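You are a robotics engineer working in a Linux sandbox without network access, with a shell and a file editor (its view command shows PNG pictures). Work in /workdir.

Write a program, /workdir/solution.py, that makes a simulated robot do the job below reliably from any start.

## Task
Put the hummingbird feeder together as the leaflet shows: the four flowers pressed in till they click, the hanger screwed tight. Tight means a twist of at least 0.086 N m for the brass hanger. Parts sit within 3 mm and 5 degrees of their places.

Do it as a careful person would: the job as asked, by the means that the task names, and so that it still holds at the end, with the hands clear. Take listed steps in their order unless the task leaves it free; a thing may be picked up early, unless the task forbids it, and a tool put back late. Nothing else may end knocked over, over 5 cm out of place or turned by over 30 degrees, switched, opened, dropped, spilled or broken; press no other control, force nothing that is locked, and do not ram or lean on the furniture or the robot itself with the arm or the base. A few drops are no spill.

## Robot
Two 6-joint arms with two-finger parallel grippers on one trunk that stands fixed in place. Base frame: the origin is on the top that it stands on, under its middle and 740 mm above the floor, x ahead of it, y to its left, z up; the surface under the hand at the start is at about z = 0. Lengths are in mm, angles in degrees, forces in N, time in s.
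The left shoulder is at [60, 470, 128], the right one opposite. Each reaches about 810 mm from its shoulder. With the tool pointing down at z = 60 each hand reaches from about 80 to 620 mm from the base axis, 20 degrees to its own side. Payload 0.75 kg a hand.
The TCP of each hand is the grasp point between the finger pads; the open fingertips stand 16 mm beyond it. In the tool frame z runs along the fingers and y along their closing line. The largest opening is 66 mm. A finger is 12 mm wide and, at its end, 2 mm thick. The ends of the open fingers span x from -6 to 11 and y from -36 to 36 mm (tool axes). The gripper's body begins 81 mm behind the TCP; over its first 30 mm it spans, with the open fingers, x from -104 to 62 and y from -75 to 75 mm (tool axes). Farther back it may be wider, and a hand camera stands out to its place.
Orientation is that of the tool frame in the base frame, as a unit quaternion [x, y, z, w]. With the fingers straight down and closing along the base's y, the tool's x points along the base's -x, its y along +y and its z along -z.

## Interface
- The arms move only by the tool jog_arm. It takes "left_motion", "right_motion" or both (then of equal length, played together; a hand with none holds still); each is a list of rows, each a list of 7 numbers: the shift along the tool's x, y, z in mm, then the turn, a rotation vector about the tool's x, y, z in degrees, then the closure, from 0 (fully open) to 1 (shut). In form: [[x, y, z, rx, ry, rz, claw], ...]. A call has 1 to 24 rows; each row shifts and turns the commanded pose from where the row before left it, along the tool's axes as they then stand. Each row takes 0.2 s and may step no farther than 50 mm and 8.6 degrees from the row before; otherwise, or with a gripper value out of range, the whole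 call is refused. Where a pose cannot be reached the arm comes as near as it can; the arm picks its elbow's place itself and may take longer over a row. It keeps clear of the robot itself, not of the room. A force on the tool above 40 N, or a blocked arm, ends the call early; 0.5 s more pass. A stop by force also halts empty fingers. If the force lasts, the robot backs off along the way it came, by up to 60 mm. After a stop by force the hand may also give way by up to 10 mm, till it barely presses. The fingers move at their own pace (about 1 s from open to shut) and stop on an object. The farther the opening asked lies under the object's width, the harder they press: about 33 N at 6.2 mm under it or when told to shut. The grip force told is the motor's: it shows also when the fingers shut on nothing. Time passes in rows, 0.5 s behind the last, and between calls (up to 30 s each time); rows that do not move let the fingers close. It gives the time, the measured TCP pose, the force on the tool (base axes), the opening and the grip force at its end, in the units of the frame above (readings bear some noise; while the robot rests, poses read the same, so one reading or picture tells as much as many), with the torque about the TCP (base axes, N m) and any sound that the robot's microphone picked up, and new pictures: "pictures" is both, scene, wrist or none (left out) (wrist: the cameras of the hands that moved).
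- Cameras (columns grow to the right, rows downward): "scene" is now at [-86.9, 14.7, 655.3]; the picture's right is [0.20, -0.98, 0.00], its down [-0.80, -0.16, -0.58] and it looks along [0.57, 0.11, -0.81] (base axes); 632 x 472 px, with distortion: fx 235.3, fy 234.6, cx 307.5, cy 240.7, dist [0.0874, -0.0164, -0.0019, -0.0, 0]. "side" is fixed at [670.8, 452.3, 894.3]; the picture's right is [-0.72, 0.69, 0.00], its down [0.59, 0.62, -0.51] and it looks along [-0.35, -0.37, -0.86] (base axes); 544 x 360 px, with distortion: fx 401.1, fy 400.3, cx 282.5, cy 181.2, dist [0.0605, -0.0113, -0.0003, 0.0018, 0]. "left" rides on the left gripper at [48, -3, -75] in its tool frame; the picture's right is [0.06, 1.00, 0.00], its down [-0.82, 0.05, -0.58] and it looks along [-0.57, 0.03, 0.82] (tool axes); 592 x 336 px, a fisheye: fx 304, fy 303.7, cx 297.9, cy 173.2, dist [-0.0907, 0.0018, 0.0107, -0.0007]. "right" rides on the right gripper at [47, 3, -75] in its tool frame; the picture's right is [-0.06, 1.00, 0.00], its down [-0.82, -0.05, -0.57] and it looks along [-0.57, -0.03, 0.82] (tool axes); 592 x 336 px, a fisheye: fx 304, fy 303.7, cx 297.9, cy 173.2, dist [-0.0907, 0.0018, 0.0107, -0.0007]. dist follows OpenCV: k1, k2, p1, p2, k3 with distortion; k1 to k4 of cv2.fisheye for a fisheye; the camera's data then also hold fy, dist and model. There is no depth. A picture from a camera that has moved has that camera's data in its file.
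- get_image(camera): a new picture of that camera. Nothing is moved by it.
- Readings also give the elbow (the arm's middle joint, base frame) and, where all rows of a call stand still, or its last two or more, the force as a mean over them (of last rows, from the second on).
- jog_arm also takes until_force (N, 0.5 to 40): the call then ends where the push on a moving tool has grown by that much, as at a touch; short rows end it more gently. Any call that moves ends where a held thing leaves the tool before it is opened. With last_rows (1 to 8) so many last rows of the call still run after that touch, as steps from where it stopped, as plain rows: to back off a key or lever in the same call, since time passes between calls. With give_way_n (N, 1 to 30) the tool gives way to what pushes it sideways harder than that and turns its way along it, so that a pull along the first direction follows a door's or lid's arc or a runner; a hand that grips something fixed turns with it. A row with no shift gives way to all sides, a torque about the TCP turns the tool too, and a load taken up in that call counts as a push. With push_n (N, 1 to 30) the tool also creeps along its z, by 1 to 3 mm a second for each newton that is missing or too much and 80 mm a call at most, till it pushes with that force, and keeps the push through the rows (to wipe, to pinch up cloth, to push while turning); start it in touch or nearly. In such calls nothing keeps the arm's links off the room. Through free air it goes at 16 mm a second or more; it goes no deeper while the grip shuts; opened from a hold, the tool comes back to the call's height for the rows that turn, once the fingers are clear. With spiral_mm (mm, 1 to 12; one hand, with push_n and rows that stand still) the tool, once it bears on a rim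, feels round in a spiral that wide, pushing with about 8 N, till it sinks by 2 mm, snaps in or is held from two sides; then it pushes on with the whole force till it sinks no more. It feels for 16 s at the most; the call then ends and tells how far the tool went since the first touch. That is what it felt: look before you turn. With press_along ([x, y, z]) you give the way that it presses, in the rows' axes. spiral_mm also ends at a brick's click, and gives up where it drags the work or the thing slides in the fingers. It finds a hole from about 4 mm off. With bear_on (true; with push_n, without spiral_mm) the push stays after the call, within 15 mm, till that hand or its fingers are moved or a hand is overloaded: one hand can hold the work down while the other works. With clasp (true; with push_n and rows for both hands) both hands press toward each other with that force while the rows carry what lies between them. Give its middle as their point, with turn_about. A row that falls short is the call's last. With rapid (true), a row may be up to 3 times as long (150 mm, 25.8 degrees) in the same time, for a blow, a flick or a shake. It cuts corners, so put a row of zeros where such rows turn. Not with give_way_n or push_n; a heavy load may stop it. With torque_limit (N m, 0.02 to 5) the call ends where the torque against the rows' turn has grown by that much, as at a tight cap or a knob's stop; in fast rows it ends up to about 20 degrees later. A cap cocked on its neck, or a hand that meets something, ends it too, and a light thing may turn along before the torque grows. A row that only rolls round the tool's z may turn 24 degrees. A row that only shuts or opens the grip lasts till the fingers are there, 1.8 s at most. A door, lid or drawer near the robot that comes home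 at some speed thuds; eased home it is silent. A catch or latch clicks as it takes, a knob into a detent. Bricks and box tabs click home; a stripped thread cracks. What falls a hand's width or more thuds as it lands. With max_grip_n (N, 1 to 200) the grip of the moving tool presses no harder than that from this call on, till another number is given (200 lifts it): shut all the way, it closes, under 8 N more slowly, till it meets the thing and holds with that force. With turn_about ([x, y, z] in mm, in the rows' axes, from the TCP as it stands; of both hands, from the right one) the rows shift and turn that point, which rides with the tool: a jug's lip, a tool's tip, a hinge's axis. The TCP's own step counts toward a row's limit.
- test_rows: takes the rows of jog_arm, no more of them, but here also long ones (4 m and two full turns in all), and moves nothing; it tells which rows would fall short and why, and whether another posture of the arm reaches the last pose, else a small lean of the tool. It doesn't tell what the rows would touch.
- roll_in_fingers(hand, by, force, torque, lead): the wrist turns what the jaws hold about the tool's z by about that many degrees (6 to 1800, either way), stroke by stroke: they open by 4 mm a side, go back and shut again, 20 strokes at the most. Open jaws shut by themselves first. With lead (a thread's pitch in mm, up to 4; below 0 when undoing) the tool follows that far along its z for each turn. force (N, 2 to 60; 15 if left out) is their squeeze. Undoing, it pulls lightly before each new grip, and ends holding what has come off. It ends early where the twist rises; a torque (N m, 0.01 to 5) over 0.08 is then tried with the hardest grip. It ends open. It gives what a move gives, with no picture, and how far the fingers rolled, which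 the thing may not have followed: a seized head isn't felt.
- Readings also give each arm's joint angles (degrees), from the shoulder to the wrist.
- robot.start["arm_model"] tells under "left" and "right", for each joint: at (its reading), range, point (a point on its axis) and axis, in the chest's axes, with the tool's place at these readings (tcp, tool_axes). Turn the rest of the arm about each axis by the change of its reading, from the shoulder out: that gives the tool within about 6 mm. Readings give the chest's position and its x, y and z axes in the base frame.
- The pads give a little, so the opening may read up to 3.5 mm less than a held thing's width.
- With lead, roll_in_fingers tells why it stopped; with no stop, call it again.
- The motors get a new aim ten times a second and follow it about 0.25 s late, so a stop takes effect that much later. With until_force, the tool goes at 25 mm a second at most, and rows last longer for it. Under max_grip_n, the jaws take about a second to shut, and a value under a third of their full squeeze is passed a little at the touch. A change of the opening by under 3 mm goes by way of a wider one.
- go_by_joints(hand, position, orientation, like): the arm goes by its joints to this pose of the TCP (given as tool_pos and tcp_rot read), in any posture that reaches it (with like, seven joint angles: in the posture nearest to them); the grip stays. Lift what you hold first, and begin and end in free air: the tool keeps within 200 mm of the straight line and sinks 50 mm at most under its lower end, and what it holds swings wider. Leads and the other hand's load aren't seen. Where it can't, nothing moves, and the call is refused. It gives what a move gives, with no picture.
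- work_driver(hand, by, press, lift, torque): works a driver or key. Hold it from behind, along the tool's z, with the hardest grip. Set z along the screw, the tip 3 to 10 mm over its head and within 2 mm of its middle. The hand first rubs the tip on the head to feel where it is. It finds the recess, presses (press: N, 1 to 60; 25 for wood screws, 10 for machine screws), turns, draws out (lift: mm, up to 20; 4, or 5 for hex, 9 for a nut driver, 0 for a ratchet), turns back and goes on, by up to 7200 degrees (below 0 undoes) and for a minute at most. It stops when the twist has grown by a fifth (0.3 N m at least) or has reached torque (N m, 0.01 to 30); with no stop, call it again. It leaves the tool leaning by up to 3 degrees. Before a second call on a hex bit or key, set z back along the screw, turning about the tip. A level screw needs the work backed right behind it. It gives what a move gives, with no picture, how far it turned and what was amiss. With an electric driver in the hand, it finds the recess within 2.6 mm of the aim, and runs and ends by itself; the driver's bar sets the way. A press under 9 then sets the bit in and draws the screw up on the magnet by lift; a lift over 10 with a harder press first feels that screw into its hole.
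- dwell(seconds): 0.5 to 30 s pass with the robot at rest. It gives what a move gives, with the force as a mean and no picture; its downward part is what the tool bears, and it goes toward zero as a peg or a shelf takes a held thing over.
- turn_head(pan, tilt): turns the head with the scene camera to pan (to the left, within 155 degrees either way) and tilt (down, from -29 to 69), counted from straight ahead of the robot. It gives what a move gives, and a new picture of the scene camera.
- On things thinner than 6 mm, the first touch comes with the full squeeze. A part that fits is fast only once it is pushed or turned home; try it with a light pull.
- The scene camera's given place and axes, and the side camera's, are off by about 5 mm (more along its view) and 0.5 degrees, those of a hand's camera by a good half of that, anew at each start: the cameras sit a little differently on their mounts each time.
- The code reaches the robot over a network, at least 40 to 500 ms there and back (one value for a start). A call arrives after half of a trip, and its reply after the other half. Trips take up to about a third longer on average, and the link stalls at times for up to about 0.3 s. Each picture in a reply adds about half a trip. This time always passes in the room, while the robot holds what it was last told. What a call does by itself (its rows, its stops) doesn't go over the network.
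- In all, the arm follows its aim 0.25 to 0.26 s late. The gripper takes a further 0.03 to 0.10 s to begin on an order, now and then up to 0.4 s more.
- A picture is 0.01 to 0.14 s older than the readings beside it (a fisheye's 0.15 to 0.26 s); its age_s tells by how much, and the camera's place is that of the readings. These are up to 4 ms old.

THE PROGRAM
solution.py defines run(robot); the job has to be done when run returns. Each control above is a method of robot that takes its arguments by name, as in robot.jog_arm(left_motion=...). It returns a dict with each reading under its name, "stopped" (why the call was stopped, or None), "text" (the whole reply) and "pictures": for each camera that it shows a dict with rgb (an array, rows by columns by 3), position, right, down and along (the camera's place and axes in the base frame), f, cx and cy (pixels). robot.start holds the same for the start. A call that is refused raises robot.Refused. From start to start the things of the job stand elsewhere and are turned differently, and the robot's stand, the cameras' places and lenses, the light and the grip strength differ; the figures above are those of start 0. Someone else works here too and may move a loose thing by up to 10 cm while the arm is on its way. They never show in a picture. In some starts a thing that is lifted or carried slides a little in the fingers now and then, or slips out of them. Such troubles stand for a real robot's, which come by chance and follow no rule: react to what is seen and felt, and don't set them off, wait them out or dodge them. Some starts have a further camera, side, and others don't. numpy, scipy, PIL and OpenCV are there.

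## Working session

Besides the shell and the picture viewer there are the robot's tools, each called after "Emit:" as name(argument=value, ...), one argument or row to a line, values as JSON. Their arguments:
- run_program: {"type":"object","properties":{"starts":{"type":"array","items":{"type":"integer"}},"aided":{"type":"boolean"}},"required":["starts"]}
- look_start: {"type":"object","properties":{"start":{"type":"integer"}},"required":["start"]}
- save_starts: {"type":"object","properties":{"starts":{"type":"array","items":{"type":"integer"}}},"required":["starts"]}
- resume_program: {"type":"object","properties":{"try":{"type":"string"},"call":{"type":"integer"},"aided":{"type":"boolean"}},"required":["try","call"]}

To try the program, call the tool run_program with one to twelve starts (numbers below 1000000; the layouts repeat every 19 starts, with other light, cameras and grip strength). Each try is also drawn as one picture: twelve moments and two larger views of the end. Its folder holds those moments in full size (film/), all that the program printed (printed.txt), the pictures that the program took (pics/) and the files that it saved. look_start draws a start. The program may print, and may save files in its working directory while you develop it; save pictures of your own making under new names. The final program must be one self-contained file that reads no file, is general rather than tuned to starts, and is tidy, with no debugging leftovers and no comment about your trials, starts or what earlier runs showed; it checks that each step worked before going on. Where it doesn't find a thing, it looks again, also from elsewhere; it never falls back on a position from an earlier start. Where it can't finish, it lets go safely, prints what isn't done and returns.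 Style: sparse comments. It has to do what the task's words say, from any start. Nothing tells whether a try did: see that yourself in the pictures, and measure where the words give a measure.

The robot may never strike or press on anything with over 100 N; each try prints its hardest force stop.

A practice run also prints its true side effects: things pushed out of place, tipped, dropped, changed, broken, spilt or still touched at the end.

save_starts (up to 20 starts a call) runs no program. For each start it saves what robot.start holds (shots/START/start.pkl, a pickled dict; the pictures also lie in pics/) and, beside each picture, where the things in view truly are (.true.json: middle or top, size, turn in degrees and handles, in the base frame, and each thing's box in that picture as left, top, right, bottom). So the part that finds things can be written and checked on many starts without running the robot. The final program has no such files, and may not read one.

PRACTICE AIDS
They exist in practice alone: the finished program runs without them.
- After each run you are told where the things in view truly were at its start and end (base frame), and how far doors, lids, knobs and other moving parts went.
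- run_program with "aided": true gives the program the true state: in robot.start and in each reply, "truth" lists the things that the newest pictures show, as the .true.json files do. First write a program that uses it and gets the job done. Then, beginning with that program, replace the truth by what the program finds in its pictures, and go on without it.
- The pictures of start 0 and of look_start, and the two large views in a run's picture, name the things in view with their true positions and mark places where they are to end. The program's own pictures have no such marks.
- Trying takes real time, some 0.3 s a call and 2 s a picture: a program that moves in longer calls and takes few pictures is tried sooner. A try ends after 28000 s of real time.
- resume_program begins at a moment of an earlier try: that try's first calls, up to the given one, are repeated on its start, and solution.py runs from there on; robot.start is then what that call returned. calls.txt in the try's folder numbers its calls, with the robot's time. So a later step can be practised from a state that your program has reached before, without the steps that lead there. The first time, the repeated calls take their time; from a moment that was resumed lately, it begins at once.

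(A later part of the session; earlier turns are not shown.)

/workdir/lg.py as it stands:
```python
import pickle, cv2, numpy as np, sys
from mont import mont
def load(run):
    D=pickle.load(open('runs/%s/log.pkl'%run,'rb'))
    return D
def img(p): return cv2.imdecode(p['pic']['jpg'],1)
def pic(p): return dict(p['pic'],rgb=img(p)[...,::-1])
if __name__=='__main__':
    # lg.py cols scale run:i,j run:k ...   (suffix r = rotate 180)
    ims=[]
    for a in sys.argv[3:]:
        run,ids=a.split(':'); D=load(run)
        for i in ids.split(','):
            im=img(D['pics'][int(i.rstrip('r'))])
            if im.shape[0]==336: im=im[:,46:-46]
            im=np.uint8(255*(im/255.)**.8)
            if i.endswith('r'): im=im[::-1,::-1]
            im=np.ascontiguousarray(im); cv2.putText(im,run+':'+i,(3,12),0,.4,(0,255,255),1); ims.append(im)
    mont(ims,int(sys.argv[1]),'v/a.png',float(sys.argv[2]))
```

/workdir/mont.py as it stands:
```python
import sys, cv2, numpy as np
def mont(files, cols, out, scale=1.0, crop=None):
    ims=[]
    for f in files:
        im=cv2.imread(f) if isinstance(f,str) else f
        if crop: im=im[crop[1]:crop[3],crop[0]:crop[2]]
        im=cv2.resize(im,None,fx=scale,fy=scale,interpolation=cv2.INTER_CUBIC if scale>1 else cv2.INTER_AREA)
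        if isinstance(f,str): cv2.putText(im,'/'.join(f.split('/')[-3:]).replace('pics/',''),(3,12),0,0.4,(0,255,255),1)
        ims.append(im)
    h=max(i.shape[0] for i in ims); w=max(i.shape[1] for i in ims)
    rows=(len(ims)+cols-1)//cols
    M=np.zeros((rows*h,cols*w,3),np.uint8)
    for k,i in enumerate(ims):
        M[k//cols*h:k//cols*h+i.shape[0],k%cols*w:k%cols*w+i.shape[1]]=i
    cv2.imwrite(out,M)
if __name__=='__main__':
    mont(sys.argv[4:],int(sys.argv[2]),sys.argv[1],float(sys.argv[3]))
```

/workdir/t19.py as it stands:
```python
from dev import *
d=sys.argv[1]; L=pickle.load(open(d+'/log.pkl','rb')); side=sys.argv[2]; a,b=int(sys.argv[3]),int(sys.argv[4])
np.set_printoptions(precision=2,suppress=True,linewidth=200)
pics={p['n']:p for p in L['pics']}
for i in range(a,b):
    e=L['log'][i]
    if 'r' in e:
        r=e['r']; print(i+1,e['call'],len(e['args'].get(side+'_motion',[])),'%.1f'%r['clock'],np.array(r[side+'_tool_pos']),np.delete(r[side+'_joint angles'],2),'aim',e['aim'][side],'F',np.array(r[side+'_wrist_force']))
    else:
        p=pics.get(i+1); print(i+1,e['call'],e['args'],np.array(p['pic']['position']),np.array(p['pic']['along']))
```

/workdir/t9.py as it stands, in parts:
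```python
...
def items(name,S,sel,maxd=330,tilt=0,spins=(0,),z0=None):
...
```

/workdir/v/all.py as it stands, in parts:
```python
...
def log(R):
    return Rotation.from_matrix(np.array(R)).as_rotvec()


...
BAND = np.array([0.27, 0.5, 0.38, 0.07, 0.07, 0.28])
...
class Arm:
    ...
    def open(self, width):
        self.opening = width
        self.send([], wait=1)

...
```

View /workdir/v/s.png

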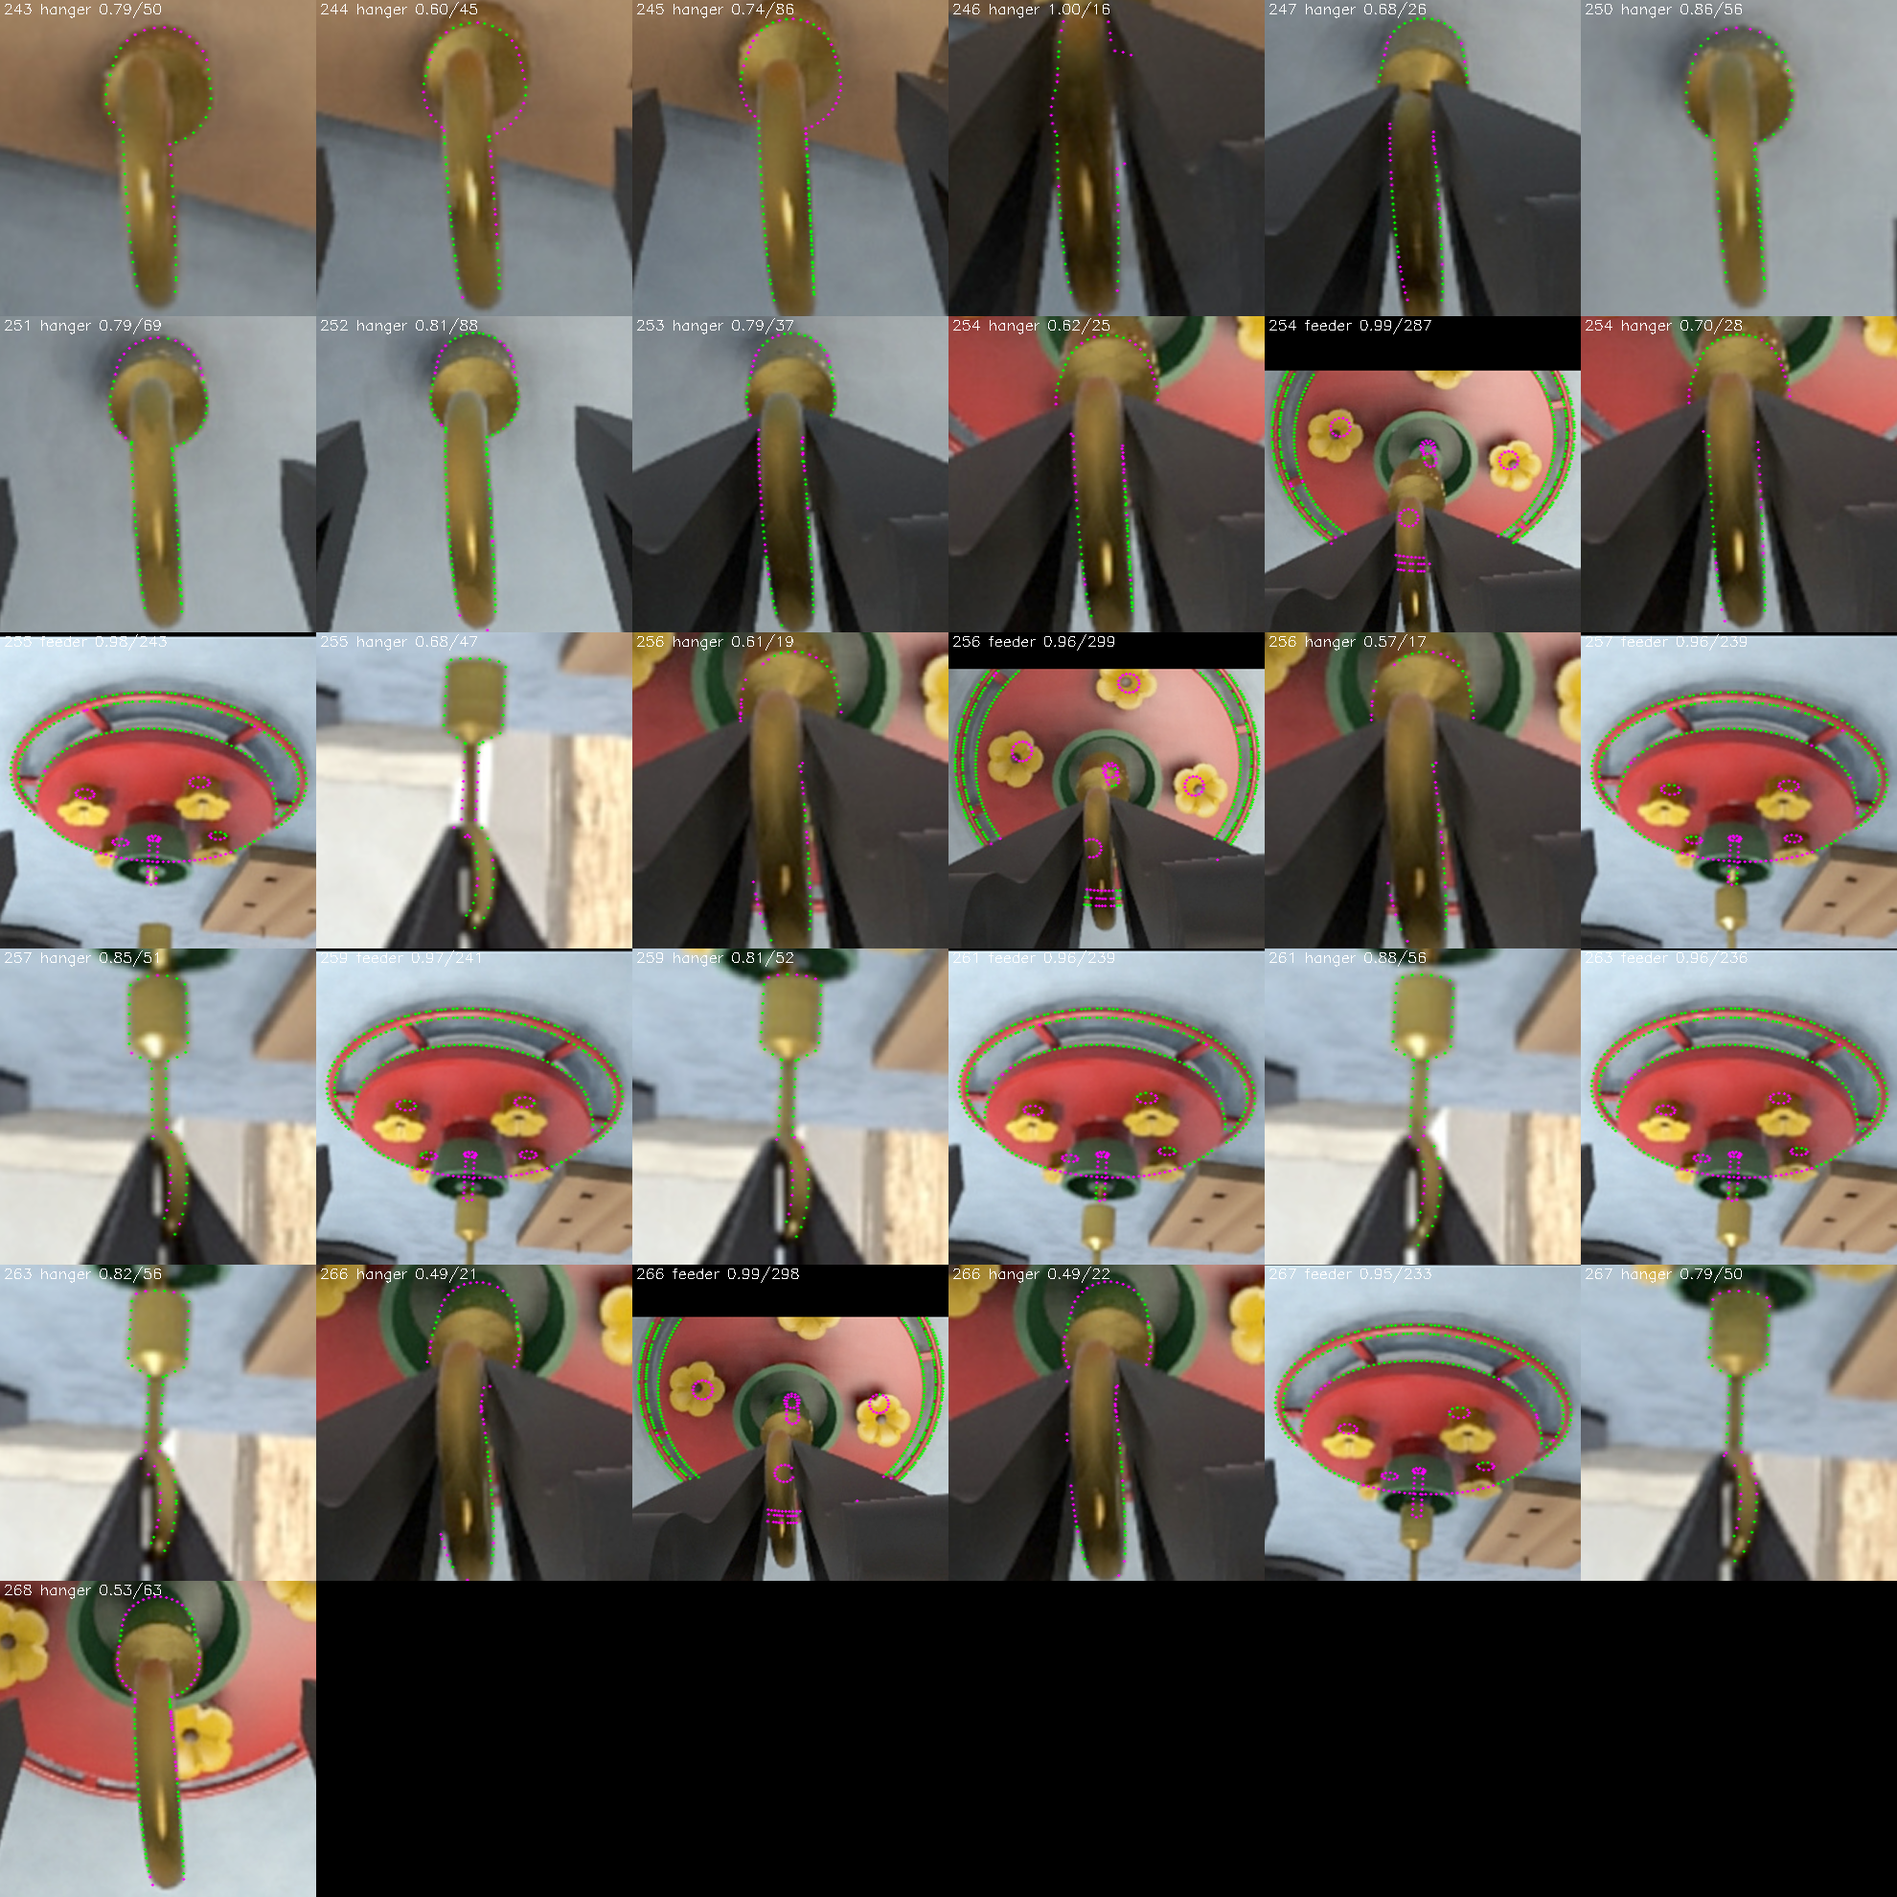

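```bash
cd /workdir && python3 t19.py runs/014_start103 right 615 641 | grep jog
```

```text
616 jog_arm 5 917.6 [ 192.1 -212.1   83.8] [ 64.5  -7.1 127.1  -2.7  57.8   4.1] aim [ 64.3   -8.48 126.18  -2.7   57.91   3.88] F [-0.1 -0.9 -4.2]
618 jog_arm 13 921.7 [221.3  20.4 169. ] [72.5 31.4 55.6 -1.9 90.3 -3.1] aim [72.65 30.95 55.4  -1.7  90.11 -3.3 ] F [0.5 0.7 2.4]
619 jog_arm 0 926.2 [221.   20.2 167.9] [72.5 31.5 55.7 -1.9 90.3 -3.1] aim [72.65 30.95 55.4  -1.7  90.11 -3.3 ] F [-0.2 -0.5  1.1]
622 jog_arm 6 929.4 [219.5  25.6 143.4] [ 73.   41.5  43.   -2.3 101.7  -2.5] aim [ 73.32  40.45  42.62  -2.35 101.39  -2.24] F [ -2.9 -11.7  -4.5]
625 jog_arm 4 932.1 [219.4  27.  143.5] [73.2 34.2 55.7 -2.6 88.9 -2.3] aim [73.51 31.75 56.02 -2.57 88.51 -2.23] F [ 4.  11.9  1. ]
628 jog_arm 3 934.6 [216.   30.5 148.7] [74.2 38.2 47.8 -4.1 96.2 -1.9] aim [74.36 37.43 46.93 -4.19 96.28 -1.52] F [ -1.7 -11.8  -3.6]
631 jog_arm 3 937.2 [216.4  32.7 148.2] [74.3 38.5 47.4 -4.1 96.  -1.5] aim [74.36 37.43 46.93 -3.9  95.58 -1.52] F [ -2.2 -10.3  -3.5]
632 jog_arm 3 938.6 [216.8  34.  148.3] [74.3 38.5 47.3 -4.1 95.6 -1.5] aim [74.36 37.43 46.93 -4.11 95.32 -1.52] F [-2.6 -9.7 -3.4]
633 jog_arm 3 940.1 [216.8  34.5 148.3] [74.3 38.5 47.3 -4.1 95.5 -1.5] aim [74.36 37.43 46.93 -4.17 95.6  -1.52] F [1.3 1.4 0.9]
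636 jog_arm 4 942.8 [215.8  27.4 142.5] [74.3 36.5 52.  -4.4 93.  -1.5] aim [74.4  34.09 52.03 -4.51 93.05 -1.32] F [ 3.1 12.6  1.6]
639 jog_arm 4 945.5 [217.6  23.2 145.1] [73.8 32.3 58.7 -4.  87.  -1.6] aim [73.42 29.77 59.05 -3.56 86.76 -2.24] F [ 2.8 10.7  0.9]
640 jog_arm 6 947.5 [216.9  22.4 138.6] [73.6 32.8 59.1 -3.4 86.8 -1.9] aim [73.42 31.85 59.05 -3.56 86.76 -2.24] F [-1.5 -3.7  0.3]
```

```bash
cd /workdir && n=$(grep -n "advance hanger" runs/014_start101/notes.txt | head -1 | cut -d: -f1); sed -n "$n,\$p" runs/014_start101/notes.txt | grep -v "travel\|locate -> p[0-9]* cover\|recover\|basin_spot" | cut -c1-215 | head -75
```

```text
[315 460s p128] advance hanger
[315 460s p128]  survey hanger
[318 470s p129]  plan -> 1 (grip66 0) <218.5 10.8 70.3 y0 t0.0> <218.5 10.8 132.3 y-105 t180.0> True
[318 470s p129]  grasp right hanger<210.8 -299.6 0.5 y-21 t0.3> grip66 <210.7 -299.2 62.5 y159 t180.0>
[320 473s p130]   locate -> p130 hanger fit<215.8 -298.8 -7.4 y-20 t1.9> 0.81/58
[321 476s p130]   line -> right <213.7 -298.1 76.5 y160 t180.0> err [-0.2 -0.8 -0.5 -0.1  0.2 -0.2] F [-0.3  2.1  3.2]
[322 476s p131]   locate -> p131 hanger fit<220.3 -298.3 -10.2 y-19 t2.4> 0.70/61
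[323 478s p131]   line -> right <217.7 -299.4 51.7 y161 t180.0> err [-0.1 -0.2  0.   0.  -0.2 -0.1] F [-0.1  0.9  2. ]
[323 478s p131]   close_on right hanger<220.3 -298.3 -10.2 y-19 t2.4> <217.7 -299.4 51.7 y161 t180.0>
[324 478s p132]    locate -> p132 hanger fit<220.0 -297.9 -6.9 y-18 t2.8> 0.59/66
[325 479s p132]    line -> right <217.0 -298.8 55.0 y162 t180.0> err [-0.5 -0.9  1.   0.3 -0.3  0.2] F [ 0.1 -0.2 -3.2]
[326 481s p132]    line -> right <217.0 -298.8 55.0 y162 t180.0> err [-1.   0.3 -1.5  0.   0.4 -0.1] F [-1.5 -3.7  0.1]
[327 482s p132]    line -> right <217.0 -298.8 55.0 y162 t180.0> err [ 0.9  0.5  1.4  0.3 -0.2  0.2] F [ 0.7 -0.1 -2.5]
[328 483s p132]    open -> right 0 4.80
[328 483s p132]  lift right
[329 485s p132]   line -> right <218.1 -298.2 76.7 y162 t179.5> err [-0.8  0.1 -0.4  0.  -0.   0. ] F [ 0.3 -0.8 -4. ]
[330 485s p133]  check_hold -> p133 hanger fit<210.4 -295.9 43.3 y-8 t4.9> 0.37/34 in hand <-1.7 0.6 63.4 y-180 t177.6> w 4.80
[330 485s p133]  plan -> 1 (grip66 0) <218.5 10.8 70.3 y0 t0.0> <218.5 10.8 132.3 y-105 t180.0> True
[330 485s p133]  mount right <218.5 10.8 70.3 y0 t0.0> <218.5 10.8 132.3 y-105 t180.0>
[332 494s p133]   enter right cover<218.5 10.8 19.6 y-163 t0.0> <0.0 -0.0 57.9 y163 t0.0>
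[332 494s p133]    line_up right cover<218.5 10.8 19.6 y-163 t0.0> <0.0 -0.0 57.9 y163 t0.0>
[334 494s p135]      check_hold -> p134 hanger fit<220.2 24.6 101.3 y77 t15.7> 0.73/22 in hand <-17.0 -1.3 62.0 y178 t162.7> w 4.80
[334 494s p135]      locate -> p134 hanger fit<220.4 24.6 100.4 y77 t16.1> 0.70/19
[334 494s p135]      locate -> p135 hanger fit<215.4 13.9 109.1 y76 t15.4> 0.83/57
[334 494s p135]     measure -> hanger<214.8 13.5 109.2 y77 t15.8> cover<216.7 11.0 19.6 y-162 t0.0> rel <1.0 -3.0 89.6 y-122 t15.8> (true [213.   2. 149.] -105.00 2 (107.00 192.00) err [-1.5  1.  -0.8]) (true [218. 
[334 494s p135]      SETBACK the right arm cannot reach
[334 494s p135]  lift right
[335 497s p135]   line -> right <213.5 10.7 183.7 y-106 t177.9> err [ 1.2  0.7 -3.8 -0.4  0.1  0. ] F [ -3.  -10.2  -4.1]
[335 497s p135] advance hanger
[335 497s p135]  survey hanger
[339 507s p137]  check_hold -> p137 hanger fit<297.1 -471.3 169.9 y-8 t9.7> 0.49/31 in hand <-4.7 0.7 54.4 y178 t162.5> w 4.90
[339 507s p137]  plan -> 1 (grip66 -20) <390.0 -100.0 0.0 y90 t0.0> <390.7 -101.2 62.2 y-60 t160.0> False
[339 507s p137]  set_down right <390.0 -100.0 0.0 y90 t0.0> <390.7 -101.2 62.2 y-60 t160.0>
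[342 515s p138]   check_hold -> p138 hanger fit<387.8 -106.3 13.5 y119 t1.2> 0.67/26 in hand <1.0 0.2 56.8 y-178 t163.1> w 4.90
[343 517s p138]   line -> right <380.5 -85.3 60.1 y-59 t163.1> err [ 3.2  1.7  5.5  0.6 -0.7 -0.2] F [-1.2 -0.3  1.3]
[344 520s p138]   line -> right <380.6 -85.2 52.1 y-60 t163.1> err [ 1.3  0.1  7.8  0.4 -0.4  0.1] F [-2.4 -2.5  8.6]
[344 520s p138]   forget hanger<391.7 -99.5 0.0 y119 t0.0>
[344 520s p138]   let_go right
[345 521s p138]    press -> right 2 <381.9 -85.0 59.9 y-60 t163.2> F [0.4 0.8 3.4] 
[346 523s p138]    open -> right 36 35.70
[347 525s p138]    line -> right <374.4 -74.4 103.1 y-60 t163.1> err [-0.7 -1.6 -4.  -0.6  0.4  0.3] F [-1.4  0.3 -2.6]
[347 525s p138] advance hanger
[347 525s p138]  survey hanger
[349 532s p139]   inspect [ 396. -108.   12.] (flower hanger)
[351 536s p140]    recognise -> [ 393. -105.   12.] (p140 hanger fit<393.2 -104.8 0.9 y120 t0.1> 0.99/120)
[351 536s p140]    register -> hanger<393.2 -104.8 0.9 y120 t0.1> (true [ 393. -107.   42.] -59.00 0 (0.00 83.00) err [ 0.2  2.3 -0.6])
[351 536s p140]  plan -> 1 (grip66 0) <216.7 11.0 70.3 y0 t0.0> <216.7 11.0 132.3 y-135 t180.0> True
[351 536s p140]  grasp right hanger<393.2 -104.8 0.9 y120 t0.1> grip66 <393.2 -104.7 62.9 y-60 t180.0>
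[353 542s p141]   locate -> p141 hanger fit<391.2 -101.7 -4.1 y121 t1.5> 0.75/44
[354 544s p141]   line -> right <392.2 -103.1 79.9 y-59 t180.0> err [-0.4  0.3  1.7  0.1 -0.1 -0.1] F [ 0.2 -0.3  3. ]
[355 544s p142]   locate -> p142 hanger fit<389.1 -100.0 -6.0 y121 t2.0> 0.69/59
[356 546s p142]   line -> right <391.1 -101.0 55.9 y-58 t180.0> err [-1.  -0.   0.3 -0.   0.1 -0.1] F [-0.1 -1.1  0.8]
[356 546s p142]   close_on right hanger<389.1 -100.0 -6.0 y121 t2.0> <391.1 -101.0 55.9 y-58 t180.0>
[357 546s p143]    locate -> p143 hanger fit<391.6 -99.6 -0.7 y121 t1.9> 0.65/75
[358 548s p143]    line -> right <391.8 -101.8 61.2 y-59 t180.0> err [-0.2 -1.4 -3.  -0.3  0.3  0.2] F [-5.  -4.5 -1.4]
[359 549s p143]    line -> right <391.8 -101.8 61.2 y-59 t180.0> err [-0.9  0.7 -0.6 -0.3  0.1 -0.3] F [-0.3 -1.8 -3.5]
[360 551s p143]    open -> right 0 4.90
[360 551s p143]  lift right
[361 552s p143]   line -> right <392.6 -98.8 82.7 y-59 t179.4> err [-0.3 -0.3 -3.1 -0.3  0.2  0. ] F [ 0.2  0.5 -3.7]
[362 552s p144]  check_hold -> p144 hanger fit<366.7 -54.0 46.5 y123 t57.8> 0.44/34 in hand <-1.1 -1.6 61.4 y180 t177.8> w 4.90
[362 552s p144]  plan -> 1 (grip66 0) <216.7 11.0 70.3 y0 t0.0> <216.7 11.0 132.3 y-135 t180.0> True
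[362 552s p144]  mount right <216.7 11.0 70.3 y0 t0.0> <216.7 11.0 132.3 y-135 t180.0>
[364 563s p144]   enter right cover<216.7 11.0 19.6 y-162 t0.0> <0.0 -0.0 57.9 y162 t0.0>
[364 563s p144]    line_up right cover<216.7 11.0 19.6 y-162 t0.0> <0.0 -0.0 57.9 y162 t0.0>
[366 563s p146]      check_hold -> p145 hanger fit<211.9 9.5 113.2 y57 t4.8> 0.35/32 in hand <-1.1 -1.6 61.4 y180 t177.8> w 4.90
[366 563s p146]      locate -> p145 hanger fit<212.6 10.1 108.4 y41 t8.1> 0.42/26
[366 563s p146]      locate -> p146 hanger fit<212.4 9.3 99.5 y45 t2.1> 0.80/75
[366 563s p146]     measure -> hanger<210.7 8.3 98.0 y45 t2.0> cover<217.7 9.9 19.6 y-164 t0.0> rel <7.2 -0.5 78.4 y-152 t2.0> (true [213.   6. 139.] -135.00 3 (97.00 181.00) err [-1.8  3.6 -0.5]) (true [218.   8.  
[367 566s p146]     line -> right <222.9 11.9 144.1 y-135 t178.1> err [ 1.2  0.7 -2.1 -0.2  0.2  0. ] F [ 4.  11.7  0.8]
[369 566s p148]      check_hold -> p147 hanger fit<247.2 37.9 79.2 y47 t34.6> 0.54/14 in hand <5.2 0.4 61.6 y-180 t178.1> w 4.90
[369 566s p148]      locate -> p147 hanger fit<220.6 12.2 73.3 y42 t2.9> 0.25/16
[369 566s p148]      locate -> p148 hanger fit<217.3 14.5 81.9 y46 t0.9> 0.78/72
[369 566s p148]     measure -> hanger<215.6 13.4 80.5 y46 t0.9> cover<217.7 10.0 19.6 y-164 t0.0> rel <1.0 -3.9 60.9 y-150 t0.9> (true [220.   7. 121.] -135.00 3 (79.00 163.00) err [-3.7  6.3 -0. ]) (true [218.   8.
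[372 570s p148]     nudge -> right [ 2.1 -3.2  0. ] [ 0.3 -0.3  0.1]
[374 570s p150]      check_hold -> p149 hanger fit<225.0 14.1 70.3 y56 t4.0> 0.51/20 in hand <-4.3 1.4 71.8 y170 t175.9> w 4.90
```

```bash
cd /workdir && cat > t22.py <<'E'
from dev import *
D=pickle.load(open('v/fr.pkl','rb'))
for j in range(6):
  print('joint',j+1)
  allr=[]
  for (d,h),a in D.items():
    q,dq,aim,play,sag=(a[:,1+6*k:7+6*k] for k in range(5))
    L=None
    r=aim-q-sag; s=np.sign(play[:,j]); 
    ch=D.get('ch') 
    ok=(abs(play[:,j])>BAND[j]*.99)&(abs(dq[:,j])>.7)&(abs(r).max(1)<1.8)&(a[:,-1]>25)|((abs(play[:,j])>BAND[j]*.99)&(abs(dq[:,j])>3)&(abs(r).max(1)<1.8))
    load=abs(sag[:,j]) if j else abs(sag[:,1])
    if j==5: load=abs(sag[:,1])
    A=np.c_[np.ones(len(a)),s,s*load,sag[:,j]][ok]; y=r[ok,j]
    x=np.linalg.lstsq(A,y,rcond=None)[0]; x0=np.linalg.lstsq(A[:,:2],y,rcond=None)[0]
    print('  ',d[-3:],h[0],ok.sum(),x,'sd %.2f vs %.2f'%((y-A@x).std(),(y-A[:,:2]@x0).std()),'load %.2f..%.2f'%(load[ok].min(),load[ok].max()))
    allr.append(np.c_[A,y])
  B=np.vstack(allr); x=np.linalg.lstsq(B[:,:4],B[:,4],rcond=None)[0]; print('  all',x,(B[:,4]-B[:,:4]@x).std())
E
python3 t22.py
```

```text
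joint 1
   101 l 29 [-0.01  0.54 -0.42  0.  ] sd 0.20 vs 0.22 load 0.26..1.13
   101 r 46 [ 0.02  0.15 -0.01  0.  ] sd 0.18 vs 0.18 load 0.03..1.24
   103 l 128 [-0.1   0.35 -0.19  0.  ] sd 0.33 vs 0.34 load 0.07..1.28
   103 r 109 [-0.07  0.39 -0.31  0.  ] sd 0.27 vs 0.29 load 0.02..1.33
   116 l 60 [ 0.09  0.3  -0.11  0.  ] sd 0.28 vs 0.28 load 0.14..1.44
   116 r 50 [ 0.25  0.64 -0.62  0.  ] sd 0.35 vs 0.41 load 0.02..1.40
   118 l 34 [ 0.12  0.36 -0.18  0.  ] sd 0.26 vs 0.26 load 0.16..1.29
   118 r 29 [-0.04  0.38 -0.12  0.  ] sd 0.32 vs 0.32 load 0.21..1.24
  all [ 0.01  0.4  -0.27  0.  ] 0.31564672461360505
joint 2
   101 l 44 [-0.24  0.24  0.46 -0.11] sd 0.18 vs 0.23 load 0.26..1.15
   101 r 87 [-0.15  0.1   0.52 -0.24] sd 0.26 vs 0.31 load 0.03..1.26
   103 l 171 [-0.05  0.07  0.57 -0.04] sd 0.27 vs 0.32 load 0.07..1.30
   103 r 135 [-0.14  0.25  0.27 -0.  ] sd 0.29 vs 0.30 load 0.02..1.39
   116 l 97 [-0.1   0.01  0.64 -0.  ] sd 0.29 vs 0.35 load 0.14..1.44
   116 r 95 [-0.1   0.25  0.44 -0.12] sd 0.22 vs 0.27 load 0.02..1.40
   118 l 46 [-0.13 -0.06  0.86 -0.14] sd 0.26 vs 0.39 load 0.16..1.33
   118 r 51 [-0.27  0.25  0.38 -0.11] sd 0.29 vs 0.31 load 0.21..1.33
  all [-0.13  0.15  0.48 -0.09] 0.2889449710148858
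joint 3
   101 l 44 [-0.72 -0.09  0.8  -1.46] sd 0.26 vs 0.27 load 0.43..0.61
   101 r 92 [0.33 0.4  0.14 0.98] sd 0.31 vs 0.31 load 0.45..0.60
   103 l 171 [ 0.34 -0.01  0.84  1.08] sd 0.31 vs 0.31 load 0.42..0.60
   103 r 140 [-0.25 -0.07  0.87 -0.77] sd 0.34 vs 0.34 load 0.45..0.63
   116 l 98 [-0.62  0.49  0.08 -0.74] sd 0.36 vs 0.36 load 0.33..0.64
   116 r 91 [-0.5  -0.16  1.28 -0.87] sd 0.29 vs 0.31 load 0.32..0.63
   118 l 48 [0.09 0.02 0.73 0.7 ] sd 0.44 vs 0.44 load 0.45..0.62
   118 r 54 [ 0.47 -0.03  0.9   0.49] sd 0.50 vs 0.50 load 0.42..0.60
  all [-0.68  0.5  -0.06 -1.07] 0.39792037344647574
joint 4
   101 l 22 [ 0.14 -0.01 -0.62  5.46] sd 0.20 vs 0.31 load 0.02..0.18
   101 r 30 [-0.05  0.09 -1.02 -0.09] sd 0.15 vs 0.16 load 0.00..0.13
   103 l 80 [-0.04  0.08  2.37 -0.75] sd 0.17 vs 0.17 load 0.00..0.13
   103 r 41 [ 0.1  -0.    3.35 -0.39] sd 0.16 vs 0.18 load 0.00..0.13
   116 l 66 [-0.06  0.08  0.35  0.15] sd 0.16 vs 0.16 load 0.00..0.15
   116 r 28 [ 0.   -0.15  7.76 -4.61] sd 0.14 vs 0.20 load 0.00..0.14
   118 l 19 [ 0.04 -0.07  7.55 -5.04] sd 0.29 vs 0.44 load 0.00..0.12
   118 r 24 [0.03 0.03 2.57 0.22] sd 0.26 vs 0.28 load 0.00..0.12
  all [-0.    0.04  1.68  0.21] 0.21880483129983302
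joint 5
   101 l 46 [-0.07  0.07  0.66 -0.42] sd 0.28 vs 0.28 load 0.00..0.13
   101 r 102 [0.14 0.11 0.6  0.47] sd 0.26 vs 0.26 load 0.00..0.15
   103 l 168 [ 0.15  0.04  1.71 -0.27] sd 0.29 vs 0.29 load 0.00..0.13
   103 r 138 [-0.09  0.04  0.55  0.4 ] sd 0.32 vs 0.32 load 0.00..0.14
   116 l 115 [0.27 0.09 0.87 1.09] sd 0.43 vs 0.43 load 0.00..0.18
   116 r 101 [-0.17  0.11 -0.77  0.74] sd 0.26 vs 0.26 load 0.00..0.15
   118 l 49 [ 0.16  0.04 -1.52  0.6 ] sd 0.33 vs 0.34 load 0.00..0.16
   118 r 55 [-0.08  0.1   0.94 -2.09] sd 0.37 vs 0.38 load 0.00..0.13
  all [ 0.06  0.09 -0.08  0.7 ] 0.35770216136767563
joint 6
   101 l 27 [-0.18  0.3   0.02  0.  ] sd 0.40 vs 0.40 load 0.26..1.13
   101 r 57 [-0.    0.1   0.08  0.  ] sd 0.26 vs 0.26 load 0.03..1.26
   103 l 113 [-0.08  0.07  0.2   0.  ] sd 0.38 vs 0.38 load 0.07..1.28
   103 r 94 [-0.11  0.03  0.15  0.  ] sd 0.30 vs 0.31 load 0.02..1.33
   116 l 65 [-0.04  0.22  0.16  0.  ] sd 0.33 vs 0.34 load 0.14..1.44
   116 r 63 [ 0.43 -0.34  0.76  0.  ] sd 0.39 vs 0.47 load 0.02..1.40
   118 l 31 [-0.11 -0.11  0.35  0.  ] sd 0.35 vs 0.37 load 0.16..1.33
   118 r 27 [0.02 0.13 0.16 0.  ] sd 0.46 vs 0.47 load 0.21..1.32
  all [-0.    0.02  0.24  0.  ] 0.41032665514812533
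```

```bash
cd /workdir && python3 - <<'E'
from dev import *
L=pickle.load(open('runs/014_start103/log.pkl','rb'))
for i in range(299,312):
    e=L['log'][i]
    if 'r' in e: r=e['r']; print(i+1,r['left_tool_pos'],r['left_grip_width'],r['left_gripper_force'],r['left_wrist_force'],r['left_torque'],[ (t['name'][-6:],t['centre'],t['yaw'],t['tilt']) for t in r.get('truth',[])][:0])
E
python3 show.py runs/014_start103 122-125 180-183; grep -n "SETBACK" runs/014_start11[68]/notes.txt | cut -c1-120
```

```text
300 [201.6, -28.3, 63.7] 24.5 33.2 [1.0, -4.0, -0.1] [0.11, 0.08, 0.0] []
301 [201.3, -27.8, 53.4] 24.5 33.3 [-0.2, 2.4, 1.5] [-0.03, 0.02, 0.08] []
304 [201.3, -29.3, 52.5] 24.5 32.6 [2.4, -6.7, 2.8] [0.15, 0.02, -0.07] []
305 [201.1, -29.1, 52.4] 24.5 33.1 [-0.5, -0.9, 5.0] [-0.08, -0.03, 0.01] []
306 [200.8, -28.4, 52.1] 24.5 33.3 [1.4, -5.9, 10.8] [0.12, 0.1, 0.02] []
307 [200.8, -28.4, 52.0] 24.5 33.1 [1.7, -6.9, 11.8] [0.12, 0.15, 0.02] []
308 [200.8, -27.9, 51.9] 24.5 33.5 [0.0, -0.3, 14.4] [-0.11, 0.05, 0.05] []
309 [200.9, -27.9, 52.0] 24.5 32.8 [1.2, -4.0, 2.4] [0.12, 0.1, 0.04] []
310 [203.6, -27.5, 53.1] 46.3 0.1 [1.6, -0.8, 1.0] [0.02, 0.05, -0.06] []
311 [202.5, -20.4, 94.5] 46.4 0.1 [0.5, -0.4, -4.1] [-0.06, 0.04, 0.08] []
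runs/014_start116/notes.txt:513:[298 418s p117]    SETBACK the flower does not sit right
runs/014_start116/notes.txt:1055:[637 728s p263]    SETBACK the ant guard cup does not go in
runs/014_start116/notes.txt:1195:[716 830s p296]    SETBACK the hanger is not where it was
runs/014_start116/notes.txt:1219:[728 848s p301]    SETBACK the hanger is not where it was
runs/014_start116/notes.txt:1240:[738 864s p305]   SETBACK the hanger is not where it was
runs/014_start116/notes.txt:1261:[748 879s p309]   SETBACK the hanger is not where it was
runs/014_start116/notes.txt:1285:[760 896s p314]    SETBACK the hanger is not where it was
runs/014_start116/notes.txt:1468:[877 1080s p351]   SETBACK no way to handle the hanger
runs/014_start116/notes.txt:1475:[879 1085s p352]   SETBACK no way to handle the hanger
runs/014_start116/notes.txt:1481:[880 1087s p353]   SETBACK no way to handle the hanger
runs/014_start118/notes.txt:515:[297 426s p123]    SETBACK the flower does not sit right
runs/014_start118/notes.txt:572:[323 470s p136]      SETBACK the left arm cannot reach
runs/014_start118/notes.txt:639:[358 526s p150]     SETBACK the flower is not to be seen
runs/014_start118/notes.txt:659:[367 547s p154]   SETBACK no way to handle the flower
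runs/014_start118/notes.txt:667:[370 558s p155]   SETBACK no way to handle the flower
runs/014_start118/notes.txt:673:[371 561s p156]   SETBACK no way to handle the flower
runs/014_start118/notes.txt:679:[372 564s p157]   SETBACK no way to handle the flower
runs/014_start118/notes.txt:685:[373 567s p158]   SETBACK no way to handle the flower
```

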